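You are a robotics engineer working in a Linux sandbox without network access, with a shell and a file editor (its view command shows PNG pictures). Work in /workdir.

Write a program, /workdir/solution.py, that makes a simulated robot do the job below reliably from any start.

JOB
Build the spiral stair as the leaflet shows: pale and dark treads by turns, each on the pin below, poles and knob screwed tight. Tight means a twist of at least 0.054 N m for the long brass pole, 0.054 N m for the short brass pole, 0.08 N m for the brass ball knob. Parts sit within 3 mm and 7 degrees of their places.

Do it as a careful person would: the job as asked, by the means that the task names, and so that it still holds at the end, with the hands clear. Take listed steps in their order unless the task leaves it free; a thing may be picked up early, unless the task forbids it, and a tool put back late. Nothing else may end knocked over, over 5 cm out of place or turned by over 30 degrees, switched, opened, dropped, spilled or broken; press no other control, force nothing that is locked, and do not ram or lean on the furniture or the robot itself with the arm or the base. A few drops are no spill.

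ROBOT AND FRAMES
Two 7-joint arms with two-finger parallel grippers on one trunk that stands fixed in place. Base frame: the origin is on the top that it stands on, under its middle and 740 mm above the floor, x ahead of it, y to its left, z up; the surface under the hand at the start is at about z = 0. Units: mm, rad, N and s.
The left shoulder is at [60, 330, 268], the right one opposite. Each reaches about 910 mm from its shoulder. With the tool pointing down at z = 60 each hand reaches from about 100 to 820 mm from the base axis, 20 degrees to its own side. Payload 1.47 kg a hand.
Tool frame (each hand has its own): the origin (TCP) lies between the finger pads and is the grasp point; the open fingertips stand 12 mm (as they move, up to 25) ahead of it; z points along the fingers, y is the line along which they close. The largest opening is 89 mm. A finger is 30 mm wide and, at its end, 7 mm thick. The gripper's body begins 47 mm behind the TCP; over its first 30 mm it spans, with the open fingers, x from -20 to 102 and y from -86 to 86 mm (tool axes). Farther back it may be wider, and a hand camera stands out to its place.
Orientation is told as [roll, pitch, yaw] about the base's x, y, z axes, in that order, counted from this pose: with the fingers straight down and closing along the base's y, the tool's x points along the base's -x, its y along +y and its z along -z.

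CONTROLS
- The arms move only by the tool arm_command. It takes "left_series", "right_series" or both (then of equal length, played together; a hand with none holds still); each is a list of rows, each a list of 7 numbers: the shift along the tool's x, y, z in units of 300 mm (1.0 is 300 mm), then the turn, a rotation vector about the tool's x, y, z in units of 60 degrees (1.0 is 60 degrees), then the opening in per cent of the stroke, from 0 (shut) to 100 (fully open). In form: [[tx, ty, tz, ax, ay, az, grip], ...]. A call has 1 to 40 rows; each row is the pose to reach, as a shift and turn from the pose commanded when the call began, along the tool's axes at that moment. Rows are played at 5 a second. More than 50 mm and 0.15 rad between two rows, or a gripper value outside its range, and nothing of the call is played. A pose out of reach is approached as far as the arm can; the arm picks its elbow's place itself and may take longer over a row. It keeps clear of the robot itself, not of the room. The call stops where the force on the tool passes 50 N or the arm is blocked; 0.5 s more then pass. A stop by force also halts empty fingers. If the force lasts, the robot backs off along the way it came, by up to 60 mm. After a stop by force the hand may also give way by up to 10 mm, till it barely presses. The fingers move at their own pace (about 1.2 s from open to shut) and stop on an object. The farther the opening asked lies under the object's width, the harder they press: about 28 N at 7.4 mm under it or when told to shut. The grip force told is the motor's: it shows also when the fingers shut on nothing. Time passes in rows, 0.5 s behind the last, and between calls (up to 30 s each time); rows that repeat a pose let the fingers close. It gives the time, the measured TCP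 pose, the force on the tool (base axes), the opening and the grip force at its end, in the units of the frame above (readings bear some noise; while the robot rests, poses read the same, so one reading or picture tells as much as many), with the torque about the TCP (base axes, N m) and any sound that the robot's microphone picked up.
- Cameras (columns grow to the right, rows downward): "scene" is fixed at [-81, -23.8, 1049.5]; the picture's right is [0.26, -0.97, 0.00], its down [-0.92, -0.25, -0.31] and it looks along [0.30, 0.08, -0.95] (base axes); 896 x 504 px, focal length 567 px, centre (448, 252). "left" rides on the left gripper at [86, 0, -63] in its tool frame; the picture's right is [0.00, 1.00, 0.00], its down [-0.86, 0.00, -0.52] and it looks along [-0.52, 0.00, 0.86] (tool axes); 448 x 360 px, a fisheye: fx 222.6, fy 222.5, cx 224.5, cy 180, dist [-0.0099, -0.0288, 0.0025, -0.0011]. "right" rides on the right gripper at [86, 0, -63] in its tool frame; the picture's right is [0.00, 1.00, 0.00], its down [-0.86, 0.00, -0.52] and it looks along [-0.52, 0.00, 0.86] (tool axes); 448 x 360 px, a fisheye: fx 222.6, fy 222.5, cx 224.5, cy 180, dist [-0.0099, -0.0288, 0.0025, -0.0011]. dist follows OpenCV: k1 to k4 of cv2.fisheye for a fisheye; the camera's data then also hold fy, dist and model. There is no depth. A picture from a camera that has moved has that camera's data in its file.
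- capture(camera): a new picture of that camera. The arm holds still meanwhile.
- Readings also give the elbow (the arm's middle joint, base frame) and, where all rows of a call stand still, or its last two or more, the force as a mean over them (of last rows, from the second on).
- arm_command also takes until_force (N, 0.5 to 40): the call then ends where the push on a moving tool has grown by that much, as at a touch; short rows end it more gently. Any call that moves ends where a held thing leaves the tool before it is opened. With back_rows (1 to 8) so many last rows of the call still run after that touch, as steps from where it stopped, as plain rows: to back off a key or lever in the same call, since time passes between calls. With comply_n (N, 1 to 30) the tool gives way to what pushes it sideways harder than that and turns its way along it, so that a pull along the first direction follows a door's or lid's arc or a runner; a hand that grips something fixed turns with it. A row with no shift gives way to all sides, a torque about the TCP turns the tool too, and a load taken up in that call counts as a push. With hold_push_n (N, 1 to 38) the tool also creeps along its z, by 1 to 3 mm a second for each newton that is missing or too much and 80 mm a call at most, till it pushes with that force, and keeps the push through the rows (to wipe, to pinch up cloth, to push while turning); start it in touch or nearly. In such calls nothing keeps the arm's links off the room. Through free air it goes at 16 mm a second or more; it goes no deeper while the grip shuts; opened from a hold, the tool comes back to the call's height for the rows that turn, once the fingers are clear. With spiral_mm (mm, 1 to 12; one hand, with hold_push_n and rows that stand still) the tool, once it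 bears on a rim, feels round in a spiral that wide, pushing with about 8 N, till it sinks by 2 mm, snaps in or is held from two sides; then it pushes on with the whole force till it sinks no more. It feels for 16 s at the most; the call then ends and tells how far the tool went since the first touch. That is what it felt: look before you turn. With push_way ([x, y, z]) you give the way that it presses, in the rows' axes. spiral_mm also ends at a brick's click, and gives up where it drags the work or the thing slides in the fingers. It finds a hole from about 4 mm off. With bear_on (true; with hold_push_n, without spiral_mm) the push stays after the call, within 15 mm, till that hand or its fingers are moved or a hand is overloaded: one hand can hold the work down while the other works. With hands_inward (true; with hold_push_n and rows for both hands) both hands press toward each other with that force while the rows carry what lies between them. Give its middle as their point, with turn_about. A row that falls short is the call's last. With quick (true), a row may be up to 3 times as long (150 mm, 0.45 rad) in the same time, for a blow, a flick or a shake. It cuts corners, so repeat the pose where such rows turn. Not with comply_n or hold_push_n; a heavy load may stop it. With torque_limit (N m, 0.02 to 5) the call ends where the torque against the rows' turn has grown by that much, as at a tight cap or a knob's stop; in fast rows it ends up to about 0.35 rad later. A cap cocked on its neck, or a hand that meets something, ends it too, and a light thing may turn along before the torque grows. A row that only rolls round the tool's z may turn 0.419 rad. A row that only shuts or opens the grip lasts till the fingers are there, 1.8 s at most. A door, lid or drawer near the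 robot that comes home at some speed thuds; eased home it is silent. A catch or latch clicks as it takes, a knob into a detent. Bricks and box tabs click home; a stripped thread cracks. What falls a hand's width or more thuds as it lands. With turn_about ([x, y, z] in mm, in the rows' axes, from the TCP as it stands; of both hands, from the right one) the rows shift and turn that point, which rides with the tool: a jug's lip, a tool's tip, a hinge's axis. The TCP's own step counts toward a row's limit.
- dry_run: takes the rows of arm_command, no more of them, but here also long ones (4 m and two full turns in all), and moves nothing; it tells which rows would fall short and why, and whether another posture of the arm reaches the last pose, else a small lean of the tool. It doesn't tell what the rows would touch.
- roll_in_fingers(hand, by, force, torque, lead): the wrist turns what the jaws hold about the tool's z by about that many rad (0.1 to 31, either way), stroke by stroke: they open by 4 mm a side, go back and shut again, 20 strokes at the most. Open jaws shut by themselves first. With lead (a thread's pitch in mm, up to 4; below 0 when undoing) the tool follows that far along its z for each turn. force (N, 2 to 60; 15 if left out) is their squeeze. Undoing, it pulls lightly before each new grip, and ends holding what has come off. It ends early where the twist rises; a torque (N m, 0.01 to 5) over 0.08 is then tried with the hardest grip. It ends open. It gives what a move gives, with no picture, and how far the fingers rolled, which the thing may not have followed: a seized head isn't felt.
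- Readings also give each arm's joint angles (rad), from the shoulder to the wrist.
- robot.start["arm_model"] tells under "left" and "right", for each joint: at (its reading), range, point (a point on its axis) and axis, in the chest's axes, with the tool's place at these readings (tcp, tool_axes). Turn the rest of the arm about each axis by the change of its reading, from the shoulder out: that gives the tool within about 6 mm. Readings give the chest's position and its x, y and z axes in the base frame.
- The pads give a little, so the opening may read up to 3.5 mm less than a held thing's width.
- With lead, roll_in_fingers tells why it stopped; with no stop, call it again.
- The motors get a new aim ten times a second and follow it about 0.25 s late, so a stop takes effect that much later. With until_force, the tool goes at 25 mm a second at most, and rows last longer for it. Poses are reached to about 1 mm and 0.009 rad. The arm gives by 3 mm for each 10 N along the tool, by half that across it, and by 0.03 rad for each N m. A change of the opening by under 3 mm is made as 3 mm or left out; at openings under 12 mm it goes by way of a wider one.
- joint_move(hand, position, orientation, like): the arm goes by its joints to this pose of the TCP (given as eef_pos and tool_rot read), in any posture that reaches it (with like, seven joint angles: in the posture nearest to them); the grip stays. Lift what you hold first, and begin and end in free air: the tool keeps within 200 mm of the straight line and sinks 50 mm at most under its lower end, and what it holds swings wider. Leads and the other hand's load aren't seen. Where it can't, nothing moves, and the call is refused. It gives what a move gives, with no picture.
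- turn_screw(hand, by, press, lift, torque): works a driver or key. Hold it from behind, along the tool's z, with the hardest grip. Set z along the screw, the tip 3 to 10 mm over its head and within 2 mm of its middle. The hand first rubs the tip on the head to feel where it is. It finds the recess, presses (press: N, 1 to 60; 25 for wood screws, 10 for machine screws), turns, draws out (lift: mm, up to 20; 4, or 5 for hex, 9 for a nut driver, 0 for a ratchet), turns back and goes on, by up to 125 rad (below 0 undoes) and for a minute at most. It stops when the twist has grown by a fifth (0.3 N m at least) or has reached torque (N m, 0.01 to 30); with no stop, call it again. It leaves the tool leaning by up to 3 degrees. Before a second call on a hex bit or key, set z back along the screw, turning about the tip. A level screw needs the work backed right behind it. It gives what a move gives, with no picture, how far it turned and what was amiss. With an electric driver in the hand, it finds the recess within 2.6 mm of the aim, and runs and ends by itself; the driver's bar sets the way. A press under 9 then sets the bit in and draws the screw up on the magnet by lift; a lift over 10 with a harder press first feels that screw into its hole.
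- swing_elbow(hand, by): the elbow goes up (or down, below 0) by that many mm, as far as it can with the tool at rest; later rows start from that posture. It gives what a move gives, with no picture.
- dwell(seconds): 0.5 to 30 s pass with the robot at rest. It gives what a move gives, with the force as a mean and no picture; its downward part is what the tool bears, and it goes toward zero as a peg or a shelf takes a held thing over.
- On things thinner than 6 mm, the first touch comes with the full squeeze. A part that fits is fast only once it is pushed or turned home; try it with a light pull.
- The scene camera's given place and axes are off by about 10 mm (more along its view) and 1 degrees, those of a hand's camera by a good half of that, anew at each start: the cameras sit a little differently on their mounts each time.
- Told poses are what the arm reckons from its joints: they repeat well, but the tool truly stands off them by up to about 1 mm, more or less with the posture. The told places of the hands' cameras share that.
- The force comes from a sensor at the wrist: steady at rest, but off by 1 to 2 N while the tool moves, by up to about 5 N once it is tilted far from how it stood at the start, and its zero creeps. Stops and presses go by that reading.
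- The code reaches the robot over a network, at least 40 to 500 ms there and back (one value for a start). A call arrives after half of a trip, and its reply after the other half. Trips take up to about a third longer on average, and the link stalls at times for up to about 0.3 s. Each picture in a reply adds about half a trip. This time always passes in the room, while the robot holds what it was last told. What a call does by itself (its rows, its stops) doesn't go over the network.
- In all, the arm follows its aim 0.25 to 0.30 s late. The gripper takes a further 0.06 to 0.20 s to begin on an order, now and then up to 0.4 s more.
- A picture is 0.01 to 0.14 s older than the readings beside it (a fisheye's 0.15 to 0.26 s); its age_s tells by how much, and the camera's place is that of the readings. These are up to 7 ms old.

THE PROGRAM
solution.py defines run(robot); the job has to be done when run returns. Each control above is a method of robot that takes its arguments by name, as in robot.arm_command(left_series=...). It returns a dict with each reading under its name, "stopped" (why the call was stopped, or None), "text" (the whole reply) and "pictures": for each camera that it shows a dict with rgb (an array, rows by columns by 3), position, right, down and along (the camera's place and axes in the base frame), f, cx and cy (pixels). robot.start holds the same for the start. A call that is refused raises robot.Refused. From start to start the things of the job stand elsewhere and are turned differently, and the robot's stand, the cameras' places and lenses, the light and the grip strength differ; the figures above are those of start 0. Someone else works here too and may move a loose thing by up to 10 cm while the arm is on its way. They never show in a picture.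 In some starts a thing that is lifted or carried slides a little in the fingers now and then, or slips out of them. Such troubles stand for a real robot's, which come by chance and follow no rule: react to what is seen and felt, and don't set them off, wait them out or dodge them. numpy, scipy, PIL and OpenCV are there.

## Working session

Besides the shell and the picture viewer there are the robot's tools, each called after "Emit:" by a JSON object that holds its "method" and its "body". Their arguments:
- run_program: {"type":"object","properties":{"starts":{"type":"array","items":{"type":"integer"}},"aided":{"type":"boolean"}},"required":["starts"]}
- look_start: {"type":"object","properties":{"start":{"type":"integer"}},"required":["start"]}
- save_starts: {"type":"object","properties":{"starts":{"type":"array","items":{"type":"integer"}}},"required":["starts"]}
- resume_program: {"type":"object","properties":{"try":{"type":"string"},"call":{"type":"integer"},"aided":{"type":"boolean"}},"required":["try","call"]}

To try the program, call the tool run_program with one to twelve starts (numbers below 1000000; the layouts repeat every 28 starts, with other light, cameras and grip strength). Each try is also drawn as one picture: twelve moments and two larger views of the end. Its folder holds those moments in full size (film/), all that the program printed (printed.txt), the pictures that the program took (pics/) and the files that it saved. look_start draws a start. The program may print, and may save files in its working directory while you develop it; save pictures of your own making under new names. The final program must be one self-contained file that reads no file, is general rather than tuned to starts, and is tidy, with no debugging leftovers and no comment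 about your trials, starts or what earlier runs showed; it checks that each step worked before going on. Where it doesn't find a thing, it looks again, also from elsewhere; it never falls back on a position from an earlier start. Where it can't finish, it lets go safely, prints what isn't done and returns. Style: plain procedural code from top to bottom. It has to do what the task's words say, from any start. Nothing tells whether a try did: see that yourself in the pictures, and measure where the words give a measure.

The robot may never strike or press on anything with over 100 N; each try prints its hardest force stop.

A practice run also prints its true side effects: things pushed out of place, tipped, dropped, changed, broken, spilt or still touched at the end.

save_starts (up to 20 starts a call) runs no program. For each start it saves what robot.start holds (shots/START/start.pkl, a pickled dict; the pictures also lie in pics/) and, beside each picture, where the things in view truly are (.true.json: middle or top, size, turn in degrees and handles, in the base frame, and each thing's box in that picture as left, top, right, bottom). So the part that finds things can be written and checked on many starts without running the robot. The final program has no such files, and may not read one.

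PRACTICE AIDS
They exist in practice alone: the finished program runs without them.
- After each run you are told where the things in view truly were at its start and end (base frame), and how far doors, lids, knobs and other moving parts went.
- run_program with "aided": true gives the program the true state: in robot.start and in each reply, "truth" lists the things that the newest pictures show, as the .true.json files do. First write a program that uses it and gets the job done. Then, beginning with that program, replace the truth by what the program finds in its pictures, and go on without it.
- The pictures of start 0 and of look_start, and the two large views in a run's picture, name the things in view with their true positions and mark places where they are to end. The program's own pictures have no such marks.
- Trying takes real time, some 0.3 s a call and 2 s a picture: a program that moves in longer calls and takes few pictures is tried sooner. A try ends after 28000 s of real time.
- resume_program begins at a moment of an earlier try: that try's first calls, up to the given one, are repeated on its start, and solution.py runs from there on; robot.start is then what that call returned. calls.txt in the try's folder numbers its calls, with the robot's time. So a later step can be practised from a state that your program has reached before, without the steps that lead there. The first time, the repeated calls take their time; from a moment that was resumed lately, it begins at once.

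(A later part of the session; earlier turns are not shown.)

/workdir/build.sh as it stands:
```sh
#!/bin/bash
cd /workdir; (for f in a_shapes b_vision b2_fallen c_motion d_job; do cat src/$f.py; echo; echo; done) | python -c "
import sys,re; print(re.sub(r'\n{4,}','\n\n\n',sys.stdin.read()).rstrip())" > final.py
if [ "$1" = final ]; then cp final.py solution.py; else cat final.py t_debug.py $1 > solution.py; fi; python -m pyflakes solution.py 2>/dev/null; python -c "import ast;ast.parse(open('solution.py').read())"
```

```bash
cd /workdir && cat src/b_vision.py
```

```text
# ---------------------------------------------------------------- pictures

COLOUR_MIX = np.array([[0.3, 0.4, 0.2], [1.5, -1.5, 0], [0.5, 0.5, -1]], np.float32)


def edge_field(colour, floor=1.5):
    """Each pixel's edge direction, as the cosine and sine of its double; strong and weak edges count alike."""
    gx, gy = (cv2.Sobel(colour, cv2.CV_32F, dx, 1 - dx, scale=1 / 8) for dx in (1, 0))
    xx, yy, xy = (gx * gx).sum(2), (gy * gy).sum(2), (gx * gy).sum(2)
    return np.dstack([xx - yy, 2 * xy]) / (cv2.GaussianBlur(xx + yy, (0, 0), 1.0) + (xx + yy) + 2 * floor ** 2)[..., None] * 2


def make_view(picture, arm):
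    """A hand camera's picture with all that is needed to lay outlines over it."""
    rgb = np.asarray(picture["rgb"], np.float32)
    u, _, vt = np.linalg.svd(np.array([picture["right"], picture["down"], picture["along"]], float).T)
    even = cv2.GaussianBlur(16 * np.sqrt(rgb + 4) @ COLOUR_MIX.T, (0, 0), 0.6)
    field = edge_field(even, 2.5)
    view = Record(arm=arm, tool=arm.pose, width=arm.width, rgb=rgb, colour=rgb @ COLOUR_MIX.T, even=even, field=field,
                  soft_field=cv2.GaussianBlur(field, (0, 0), 1.3), told=(np.array(picture["position"], float), u @ vt),
                  focus=np.array([picture["f"], picture.get("fy", picture["f"])]), lens=np.array(picture["dist"]),
                  centre=np.array([picture["cx"], picture["cy"]]))
    mount_view(view)
    view.brass = np.log((rgb[..., 1] + 6) / (rgb[..., 2] + 6))
    view.brass -= np.median(view.brass[view.open > 0])
    return view


def mount_view(view):
    """Set where the camera was, and which of its pixels show something other than the hand."""
    view.eye, view.axes = chain(view.told, (view.arm.mount[:3], turn(view.arm.mount[3:])))
    view.open = np.zeros(view.rgb.shape[:2], np.uint8)
    cv2.circle(view.open, tuple(int(c) for c in view.centre), 219, 1, -1)
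    view.open[:3] = view.open[305:] = 0
    for box in hand_boxes(view.width)[:8]:
        uv = project(view, outward(view.tool, hand_corners(box[None] + [-1, 1, -1, 1, 0, 1])))
        cv2.fillConvexPoly(view.open, cv2.convexHull(np.round(uv).astype(np.int32)), 0)


def project(view, points):
    X = (points - view.eye) @ view.axes
    r = np.maximum(np.hypot(X[..., 0], X[..., 1]), 1e-9)
    angle = np.arctan2(r, X[..., 2])
    a2, k = np.minimum(angle, 1.35) ** 2, view.lens
    return (X[..., :2] * (angle * (1 + a2 * (k[0] + a2 * (k[1] + a2 * (k[2] + a2 * k[3])))) / r)[..., None] * view.focus
            + view.centre)


def sample(image, uv, how=cv2.INTER_LINEAR):
    """An image's values at a table of pixel positions."""
    uv = uv.astype(np.float32)
    return cv2.remap(image, uv[..., 0], uv[..., 1], how)


def in_sight(view, uv):
    return sample(view.open, uv.reshape(-1, uv.shape[-2], 2), cv2.INTER_NEAREST).reshape(uv.shape[:-1]) > 0


# ---------------------------------------------------------------- outlines

def outline(solids, eye, spacing):
    """Points and directions along a shape's edges and silhouettes, as seen from the eye."""
    points, ways = [], []

    def line(a, b):
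        a, b = np.array(a, float), np.array(b, float)
        count = int(norm(b - a) / spacing) + 1
        points.append(a + (np.arange(count)[:, None] + 0.5) / count * (b - a))
        ways.append(np.tile((b - a) / norm(b - a), (count, 1)))

    def ring(middle, r, u, v):
        angles = np.linspace(0, 2 * np.pi, int(2 * np.pi * r / spacing) + 3, endpoint=False)[:, None]
        points.append(middle + r * (np.cos(angles) * u + np.sin(angles) * v))
        ways.append(np.cos(angles) * v - np.sin(angles) * u)

    for s in solids:
        if s.form == "prism":
            for a, b in zip(s.corners, np.roll(s.corners, -1, 0)):
                line([*a, s.z0], [*b, s.z0])
                line([*a, s.z1], [*b, s.z1])
        elif s.form == "ball":
            sight = (eye - s.middle) / norm(eye - s.middle)
            u = np.cross(sight, [0.02, 0.01, 1])
            sine = s.r / norm(eye - s.middle)
            ring(s.middle + sight * s.r * sine, s.r * np.sqrt(1 - sine ** 2), u / norm(u), np.cross(sight, u) / norm(u))
        else:
            for z in s.rims:
                ring(np.array([*s.xy, z]), s.r, *np.eye(3)[:2])
            toward = eye[:2] - s.xy
            if s.form == "rod" and norm(toward) > s.r:
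                for angle in np.arctan2(toward[1], toward[0]) + np.array([-1, 1]) * np.arccos(s.r / norm(toward)):
                    xy = s.xy + polar(s.r, angle / DEG)
                    line([*xy, s.z0], [*xy, s.z1])
    return np.vstack(points), np.vstack(ways)


def hidden(solids, points, eye, grow):
    """Which points a shape, grown by that much, hides from the eye."""
    sight, out = eye - points, np.zeros(len(points), bool)
    climb = np.where(abs(sight[:, 2]) < 1e-9, 1e-9, sight[:, 2])
    for s in solids:
        if s.form == "ball":
            t = np.clip(((s.middle - points) * sight).sum(1) / (sight * sight).sum(1), 0, 1)
            out |= norm(points + t[:, None] * sight - s.middle) < s.r + grow
        elif s.form != "rim":
            ta, tb = (s.z0 - grow - points[:, 2]) / climb, (s.z1 + grow - points[:, 2]) / climb
            first, last = np.maximum(np.minimum(ta, tb), 0), np.minimum(np.maximum(ta, tb), 1)
            if s.form == "rod":
                offset, way = points[:, :2] - s.xy, sight[:, :2]
                t = np.clip(-(offset * way).sum(1) / np.maximum((way * way).sum(1), 1e-9), first, np.maximum(first, last))
                out |= (first < last) & (norm(offset + t[:, None] * way) < s.r + grow)
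            else:
                sides = np.roll(s.corners, -1, 0) - s.corners
                normals = sides[:, ::-1] * [1, -1] / norm(sides)[:, None]
                rate = sight[:, :2] @ normals.T
                rate[abs(rate) < 1e-9] = 1e-9
                t = ((normals * s.corners).sum(1) + grow - points[:, :2] @ normals.T) / rate
                out |= np.maximum(first, np.where(rate < 0, t, 0).max(1)) < np.minimum(last, np.where(rate > 0, t, 1).min(1))
    return out


def seen_edges(view, group, pose, blockers=()):
    """The visible edge points of a group of (kind, pose within the group), with their pixels and normals."""
    members = [(kind, chain(pose, inner)) for kind, inner in group]
    points, ways = [], []
    for kind, where in members:
        eye = inward(where, view.eye)
        p, w = outline(SHAPES[kind], eye, max(norm(eye) / 110, 1.0))
        own = ~hidden(SHAPES[kind], p, eye, -0.12)
        p, w = outward(where, p[own]), w[own] @ where[1].T
        free = np.ones(len(p), bool)
        for other_kind, other in members + list(blockers):
            if other is not where:
                free &= ~hidden(SHAPES[other_kind], inward(other, p), inward(other, view.eye), 0.3)
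        points.append(p[free])
        ways.append(w[free])
    points, ways = np.vstack(points), np.vstack(ways)
    if not len(points):
        return points, points[:, :2], points[:, :2]
    uv = project(view, points)
    along = project(view, points + 0.1 * ways) - uv
    keep = in_sight(view, uv) & (norm(along) * norm(points - view.eye) > 0.03 * view.focus[0])
    return points[keep], uv[keep], along[keep, ::-1] * [1, -1] / norm(along[keep])[:, None]


def nearest_edges(view, uv, normals, reach):
    """How many pixels along each normal the picture's edge lies, and how much that counts."""
    steps = np.arange(-reach - 1, reach + 1.01, 0.5)
    lines = uv[:, None] + steps[:, None] * normals[:, None]
    aside = 0.8 * normals[:, None, ::-1] * [-1, 1]
    profile = sum(sample(view.colour, lines + k * aside, cv2.INTER_CUBIC) for k in (-1, 0, 1)) / 3
    slope = norm(profile[:, 2:] - profile[:, :-2])
    peaks = np.where((slope[:, 1:-1] >= slope[:, 2:]) & (slope[:, 1:-1] > slope[:, :-2]), slope[:, 1:-1], 0)
    best = (peaks * np.exp(-0.5 * (steps[2:-2] / (0.8 * reach)) ** 2)).argmax(1)
    before, top, after = (slope[np.arange(len(uv)), best + k] for k in range(3))
    offsets = steps[best + 2] + 0.25 * (before - after) / np.minimum(before - 2 * top + after, -1e-6)
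    return np.where(peaks.max(1) > 0, offsets, 0), np.clip((np.where(peaks.max(1) > 0, top, 0) - 3) / 20, 0, 1)


def pixel_rates(view, points, normals):
    """How far each point's picture moves along its normal for a mm along x, y and z."""
    uv = project(view, points)
    return np.stack([((project(view, points + 0.1 * e) - uv) * normals).sum(1) / 0.1 for e in np.eye(3)], 1)


def agreement(field, uv, normals):
    """How well the picture's edges at these pixels run the way the outline does, from -1 to 1."""
    values = sample(field, uv.reshape(-1, uv.shape[-2], 2)).reshape(uv.shape)
    return values[..., 0] * (normals[..., 0] ** 2 - normals[..., 1] ** 2) + values[..., 1] * 2 * normals[..., 0] * normals[..., 1]


def lowest(kind, R):
    """How far over its origin a part's lowest point lies when it is turned like this."""
    return (outline(SHAPES[kind], 1e4 * R[0], 2.0)[0] @ R[2]).min()


def alone(kind):
    return [(kind, (np.zeros(3), np.eye(3)))]


def quality(views, group, pose, blockers=()):
    """The share of an outline that the pictures bear out."""
    total, count = 0.0, 20
    for view in views:
        _, uv, normals = seen_edges(view, group, pose, blockers)
        if len(uv):
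            total, count = total + agreement(view.field, uv, normals).sum(), count + len(uv)
    return total / count


def fit(views, group, pose, freedom, reaches=(5, 3, 2, 1.5), blockers=(), expected=None):
    """Shift and turn an outline onto the pictures' edges. Freedom is how far from the expected pose
    it may be along and about x, y and z."""
    expected = expected or pose
    pull = np.diag(0.5 / np.array(freedom, float) ** 2)
    for reach in reaches:
        rows, offsets, weights = [np.zeros((0, 6))], [[]], [[]]
        for view in views:
            points, uv, normals = seen_edges(view, group, pose, blockers)
            if len(points):
                rates = pixel_rates(view, points, normals)
                offset, weight = nearest_edges(view, uv, normals, reach)
                rows.append(np.c_[rates, np.cross(points - pose[0], rates)])
                offsets.append(offset)
                weights.append(weight)
        J, offsets, weights = np.vstack(rows), np.concatenate(offsets), np.concatenate(weights)
        back, change = np.r_[expected[0] - pose[0], turn_between(pose[1], expected[1])], np.zeros(6)
        for width in (2, 1, 0.5, 0.5):
            w = weights / (1 + ((offsets - J @ change) / max(width * reach / 3, 0.3)) ** 2)
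            change = np.linalg.solve(J.T @ (J * w[:, None]) + pull, J.T @ (w * offsets) + pull @ back)
        pose = pose[0] + change[:3], turn(change[3:]) @ pose[1]
    return pose


def likeliest(views, kind, poses, count):
    """The few of many poses whose outlines lie best on the pictures, none much like another."""
    places, turns = np.array([p for p, _ in poses]), np.array([R for _, R in poses])
    points, ways = FACES[kind]
    points, ways = places[:, None] + points @ turns.transpose(0, 2, 1), ways @ turns.transpose(0, 2, 1)
    scores = 0
    for view in views:
        uv = project(view, points)
        along = project(view, points + 0.1 * ways) - uv
        normals = along[..., ::-1] * [1, -1] / np.maximum(norm(along), 1e-9)[..., None]
        scores = scores + (agreement(view.soft_field, uv, normals) * in_sight(view, uv)).sum(1)
    chosen = []
    for _ in range(count):
        best = scores.argmax()
        chosen.append(poses[best])
        scores[norm(points - points[best]).max(1) < 5] = -np.inf
    return chosen


def upper_edges(solids):
    """The edges that show from above, with thin rods as lines: enough to compare many poses quickly."""
    eye = np.array([1.0, 1.0, 1e4])
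    points, ways = outline([s for s in solids if s.form != "ball"], eye, 4.0)
    keep = ~hidden(solids, points, eye, -0.12) & (points[:, 2] > 1) & (ways[:, 2] < 0.5)
    rods = [[*s.xy, z] for s in solids if s.form == "rod" and s.r < 2 for z in np.arange(s.z0 + 6, s.z1, 6)]
    return np.vstack([points[keep], *rods]), np.vstack([ways[keep], *[UP] * len(rods)])


FACES = {kind: upper_edges(SHAPES[kind]) for kind in ("plinth", "tread", "landing")}


# ---------------------------------------------------------------- finding the parts

GOOD = 0.52   # the quality at which an outline counts as found
CELL = 1.5    # of the plans that are searched for round and for brass things
FLOORS = MAT_TOP + np.array([-MAT_TOP, 0, BOSS_TOP + 11 * RISE + 4.5, SLAB_TOP])   # bench, mat, landing and plinth
LEVEL = (50, 50, 0.3, 0.002, 0.002, 1)
LOOSE = (50, 50, 10, 0.2, 0.2, 1)
KNOB_LYING = turn([0, 81 * DEG, 0])
DEPTH_ERRORS = range(-30, 31, 6)   # how far a camera may be off along its view before it is calibrated


def ring_kernel(radii):
    y, x = np.mgrid[-11:12, -11:12] * CELL
    band = sum(np.exp(-0.5 * ((np.hypot(x, y) - r) / 1.1) ** 2) / r for r in radii)
    angle = 2 * np.arctan2(y, x)
    return [(band * wave(angle) / band.sum()).astype(np.float32) for wave in (np.cos, np.sin)]


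def plan(views, area, z, radii=None):
    """Over an area (x0, x1, y0, y1) at a height: how well rings of these radii show, or else how brassy it is."""
    x, y = np.meshgrid(np.arange(area[0], area[1], CELL), np.arange(area[2], area[3], CELL))
    cells = np.dstack([x, y, np.full_like(x, z)])
    total, weights = np.zeros(x.shape), np.full(x.shape, 0.3)
    for view in views:
        uv = project(view, cells)
        slant = norm(cells[..., :2] - view.eye[:2]) / (view.eye[2] - z)
        weight = cv2.erode(in_sight(view, uv).astype(np.uint8), np.ones((9, 9))) * np.clip(1.5 - slant, 0, 1) ** 2
        if radii:
            field = edge_field(sample(view.even, uv), 2.5)
            value = sum(cv2.filter2D(field[..., i], -1, kernel) for i, kernel in enumerate(ring_kernel(radii)))
        else:
            value = cv2.erode(cv2.GaussianBlur(sample(view.brass, uv), (0, 0), 1), np.ones((3, 3)))
        total, weights = total + weight * value, weights + weight
    return total / weights


def peaks(values, area, count):
    """The places of a plan's highest peaks."""
    values = values.astype(np.float32)
    rows, columns = np.nonzero(values == cv2.dilate(values, np.ones((15, 15))))
    order = np.argsort(-values[rows, columns])[:count]
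    return np.c_[area[0] + columns[order] * CELL, area[2] + rows[order] * CELL]


def best_views(views, point, count=3):
    """The views that show a point and its surroundings best."""
    around = point + np.array([[0, 0, 0], [0, 0, 0], [35, 0, 0], [-35, 0, 0], [0, 35, 0], [0, -35, 0]])
    merits = [in_sight(v, project(v, around)).mean() ** 2 * (v.eye - point)[2] / norm(v.eye - point) ** 2 for v in views]
    return [views[i] for i in np.argsort(merits)[::-1][:count] if merits[i] > 0.25 * max(merits)]


def best_fit(views, kind, guesses, freedom, blockers=()):
    """The part that comes of the best of several guesses."""
    poses = [fit(views, alone(kind), guess, freedom, blockers=blockers) for guess in guesses]
    marks = [quality(views, alone(kind), pose, blockers) for pose in poses]
    return Record(kind=kind, pose=poses[int(np.argmax(marks))], quality=max(marks))


def outlines(parts):
    return [(part.kind, part.pose) for part in parts]


def middle_of(part):
    return outward(part.pose, SPHERES[part.kind][:, :3].mean(0))


def apart(parts):
    """These parts, without those that lie where an earlier one does."""
    return [part for i, part in enumerate(parts) if all(norm(middle_of(part) - middle_of(other)) > 10 for other in parts[:i])]


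def find_stair(views, area, group, depths=(0,)):
    """The plinth with what has been built on it: its pose and its quality."""
    top = MAT_TOP + BOSS_TOP + RISE * sum(kind in WEDGE for kind, _ in group)
    found = [(None, 0.0)]
    for xy in peaks(plan(views, area, top, [12]) + plan(views, area, top), area, 6):
        for view in best_views(views, np.array([*xy, 30]), 1):
            sight = view.eye - [*xy, top]
            guesses = [([*xy, MAT_TOP] + depth * sight / norm(sight), spin(a * DEG)) for a in range(0, 360, 2) for depth in depths]
            for guess in likeliest([view], "plinth", guesses, 5):
                pose = fit([view], group, guess, (50, 50, 5, 0.02, 0.02, 1))
                found.append((pose, quality([view], group, pose)))
    return max(found, key=lambda entry: entry[1])


def finger_edges(view):
    """Points along the silhouettes of the wide open fingers, with their pixels and normals."""
    edges = np.array([[[-15, 44.75, -22], [-15, 44.75, 6]], [[-11, 44.4, 10], [11, 44.4, 10]],
                      [[15, 46, 10.2], [15, 50, 10.2]], [[15, 52, 7], [15, 52, -2]]])
    lines = [np.linspace(*edge * [1, side, 1], int(norm(edge[1] - edge[0])) + 2) for edge in edges for side in (1, -1)]
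    points, ahead = (outward(view.tool, np.vstack([line[part] for line in lines])) for part in (slice(-1), slice(1, None)))
    uv = project(view, points)
    along = project(view, ahead) - uv
    return points, uv, along[:, ::-1] * [1, -1] / norm(along)[:, None]


def calibrate(views, plinth):
    """Work out how a hand's camera really sits, from its fingers and from the plinth as seen from several sides.
    Returns the plinth's pose, or None if too few of the pictures show it well."""
    arm, sightings = views[0].arm, []
    guesses = [shifted(plinth, shift) for shift in product(range(-27, 28, 3), range(-27, 28, 3), DEPTH_ERRORS)]
    for view in views:
        seen = best_fit([view], "plinth", likeliest([view], "plinth", guesses, 4), (50, 50, 8, 0.02, 0.02, 0.05))
        points, uv, normals = seen_edges(view, alone("plinth"), seen.pose)
        if len(uv) > 150 and seen.quality > 0.45:
            offsets, weights = nearest_edges(view, uv, normals, 1.5)
            sightings.append((view, inward(seen.pose, points), uv + offsets[:, None] * normals, normals, weights))
    if len(sightings) < 2:
        return None
    pose = np.array([*plinth[0][:2], MAT_TOP]), spin(heading(plinth[1]))
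    pull = np.diag([0, 0, 0] + [0.1] * 3 + [3e4] * 3)
    for width, finger_reach in ((20, 0), (5, 0), (2, 0), (1, 0), (3, 7), (2, 5), (1, 3), (0.6, 2), (0.5, 2), (0.5, 2)):
        measured = []
        for view, own, targets, normals, weights in sightings:
            points = outward(pose, own)
            measured.append((view, points, normals, ((targets - project(view, points)) * normals).sum(1), weights, 1))
        for view in views if finger_reach else ():
            points, uv, normals = finger_edges(view)
            measured.append((view, points, normals, *nearest_edges(view, uv, normals, finger_reach), 0))
        matrix, wish = pull, -pull @ np.r_[0, 0, 0, arm.mount]
        for view, points, normals, offsets, weights, on_plinth in measured:
            rates = pixel_rates(view, points, normals)
            J = np.c_[on_plinth * rates[:, :2], on_plinth * np.cross(points - pose[0], rates)[:, 2],
                      -rates @ view.axes, -np.cross(points - view.eye, rates) @ view.axes]
            w = weights / (1 + (offsets / width) ** 2)
            matrix, wish = matrix + J.T @ (J * w[:, None]), wish + J.T @ (w * offsets)
        change = np.linalg.solve(matrix, wish)
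        pose, arm.mount = (pose[0] + [*change[:2], 0], spin(change[2]) @ pose[1]), arm.mount + change[3:]
        for view in views:
            mount_view(view)
    quarters = [(pose[0], spin(a * DEG) @ pose[1]) for a in range(0, 360, 90)]   # only its pin tells them apart
    return max(quarters, key=lambda quarter: quality(views, alone("plinth"), quarter))


LEANS = [np.eye(3)] + [turn(np.array([*polar(size * DEG, way), 0])) for size in (9, 17) for way in range(0, 360, 60)]


def step_at(views, top, kinds, blockers):
    """The tread or landing whose hub's top is about here."""
    near, found = best_views(views, top), []
    for kind in kinds if near else ():
        guesses = [(top - RISE * tip[:, 2], tip @ spin(a)) for a in np.arange(0, 360, 4) * DEG for tip in LEANS]
        found.append(best_fit(near, kind, likeliest(near, kind, guesses, 2), LOOSE, blockers))
    return max(found, key=lambda part: part.quality + 0.1 * (part.kind == "landing"), default=None)   # it has a tread's edges too


def brightness(views, part):
    """How light a step's plate is against the rest of the pictures."""
    spots = outward(part.pose, np.array([[*polar(r, a), 6] for r in (24, 32, 40, 48) for a in (2, 10, 18, 26)]))
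    values = []
    for view in best_views(views, spots.mean(0)):
        uv = project(view, spots)
        seen = in_sight(view, uv)
        if seen.any():
            values.append(np.median(sample(view.rgb, uv[None])[0, seen, 1]) / np.median(view.rgb[view.open > 0, 1]))
    return np.median(values) if values else np.nan


def find_steps(views, area, built, count):
    """What looks like an upright tread or landing in an area, the likeliest first."""
    layers = {z: plan(views, area, z, [6.4, 12]) for z in RISE + np.array([0, MAT_TOP / 2, MAT_TOP])}
    found = []
    for xy in peaks(np.max(list(layers.values()), 0), area, count):
        cell = int(round((xy[1] - area[2]) / CELL)), int(round((xy[0] - area[0]) / CELL))
        top = np.array([*xy, max(layers, key=lambda z: layers[z][cell])])
        if all(norm(xy - part.pose[0][:2]) > 20 for part in built + [part for part in found if part.quality > GOOD]):
            found += filter(None, [step_at(views, top, ("tread", "landing"), outlines(built))])
    return apart(sorted(found, key=lambda part: -part.quality))


def knob_at(views, spot, blockers=()):
    """The knob, standing or lying, that is about here."""
    floor = FLOORS[abs(FLOORS + 12 - spot[2]).argmin()]
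    turns = [np.eye(3)] + [spin(a) @ KNOB_LYING for a in np.arange(0, 360, 20) * DEG]
    guesses = [(np.array([*(spot - along * R[:, 2])[:2], floor - lowest("knob", R)]), R)
               for R in turns for along in (12, BALL_MIDDLE)]
    return best_fit(views, "knob", guesses, (8, 8, 0.1, 0.002, 0.002, 0.3), blockers)


def knob_near(views, spot, blockers):
    """The knob that is roughly here, on whichever floor it shows best."""
    near = best_views(views, spot)
    return max((knob_at(near, spot + shift, blockers) for shift in product((-3, 3), (-3, 3), (-6, 6))),
               key=lambda part: part.quality)


def vacant(spot, known):
    """Whether a spot lies outside all the known outlines."""
    return all(sphere_gap(spheres_at(kind, pose), np.array([[*spot, 0]])) > 3 for kind, pose in known)


def find_knob(views, area, known, built):
    """The knob on the bench, on the mat or, once that is on the stair, on the landing."""
    found = []
    for z in FLOORS[:3 if built[-1].kind == "landing" else 2] + 12:
        for xy in peaks(plan(views, area, z) + plan(views, area, z, [12]), area, 5):
            spot = np.array([*xy, z])
            near = best_views(views, spot)
            if near and vacant(spot, known):
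                found.append(knob_at(near, spot, outlines(built)))
    best = max(found, key=lambda part: part.quality, default=None)
    return best and knob_near(views, middle_of(best), outlines(built))


def is_brass(views, pole):
    """Whether there is brass all along a supposed pole, which looks duller the more it is seen end on."""
    axis = outward(pole.pose, np.linspace(25, POLE_BODY[pole.kind] - 5, 10)[:, None] * UP)
    total = np.zeros(len(axis))
    for view in best_views(views, axis[5], 4):
        uv = project(view, axis)
        least = 0.25 + 0.4 * norm(np.cross(axis - view.eye, pole.pose[1][:, 2])) / norm(axis - view.eye)
        total += in_sight(view, uv) * (sample(cv2.dilate(cv2.blur(view.brass, (3, 3)), np.ones((3, 3))), uv[None])[0] - least)
    return (total > 0).mean() > 0.85


def find_pole(views, area, kind, built, poles):
    """A pole that stands upright on the mat or on the plinth, other than these."""
    found = []
    for xy in peaks(np.min([plan(views, area, z) for z in (45, 65, 85)], 0), area, 10):
        near = best_views(views, np.array([*xy, 80]), 4)
        floor = MAT_TOP + SLAB_TOP * (abs(inward(built[0].pose, np.array([*xy, MAT_TOP]))).max() < 80)
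        if near and all(norm(xy - part.pose[0][:2]) > 30 for part in built + poles):
            guesses = [(np.array([*(xy + shift), floor]), np.eye(3)) for shift in ((0, 0), (4, 0), (-4, 0), (0, 4), (0, -4))]
            found.append(best_fit(near, kind, guesses, (8, 8, 0.3, 0.005, 0.005, 0.001), outlines(built + poles)))
    return max((pole for pole in found if pole.quality > 0.3 and is_brass(views, pole)),
               key=lambda pole: pole.quality, default=None)
```

```bash
cd /workdir && grep -l Traceback runs/0[34]*/debug.txt runs/0[34]*/printed.txt 2>/dev/null; grep -l "Error" runs/0[34]*/debug.txt 2>/dev/null; grep -h "Warning" runs/04*/printed.txt | sort | uniq -c | head; ./build.sh final; python -m pyflakes solution.py; wc -l solution.py; awk 'length>132' solution.py | wc -l; grep -n -i "start\b\|trial\|debug\|truth\|open(" solution.py
```

```text
1854 solution.py
0
752:def make_arm(start, name):
753:    model, chest = start["arm_model"][name], np.array(start["chest position"])
895:def sweep(start, end, step=40.0):
896:    """Poses along the straight way from start to end, a row apart."""
897:    shift, swing = end[0] - start[0], turn_between(start[1], end[1])
899:    return [(start[0] + share * shift, turn(share * swing) @ start[1]) for share in np.arange(1, rows + 1) / rows]
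996:    at_start, at_goal = (clearance(job, arm, q, pose, width, cloud, load) - 3 for q, pose in ((arm.q, arm.aim), (q_goal, goal)))
1002:        if rising < min(at_start, 3) or not within_limits(arm, q_over, 0.08):
1008:            cost = crowding(job, arm, stops, width, cloud, load, min(least, at_start), margin, 0.8 * worst)
1836:    job = Record(robot=robot, arms={name: make_arm(robot.start, name) for name in HANDS}, bench=bench_round(320, 0),
1838:    take_readings(job, robot.start)
python3.13: No module named pyflakes
```

```bash
cd /workdir && cp solution.py final_048.py && md5sum solution.py
```

```text
5a55388a1af37f664c2f097743d4999b  solution.py
```

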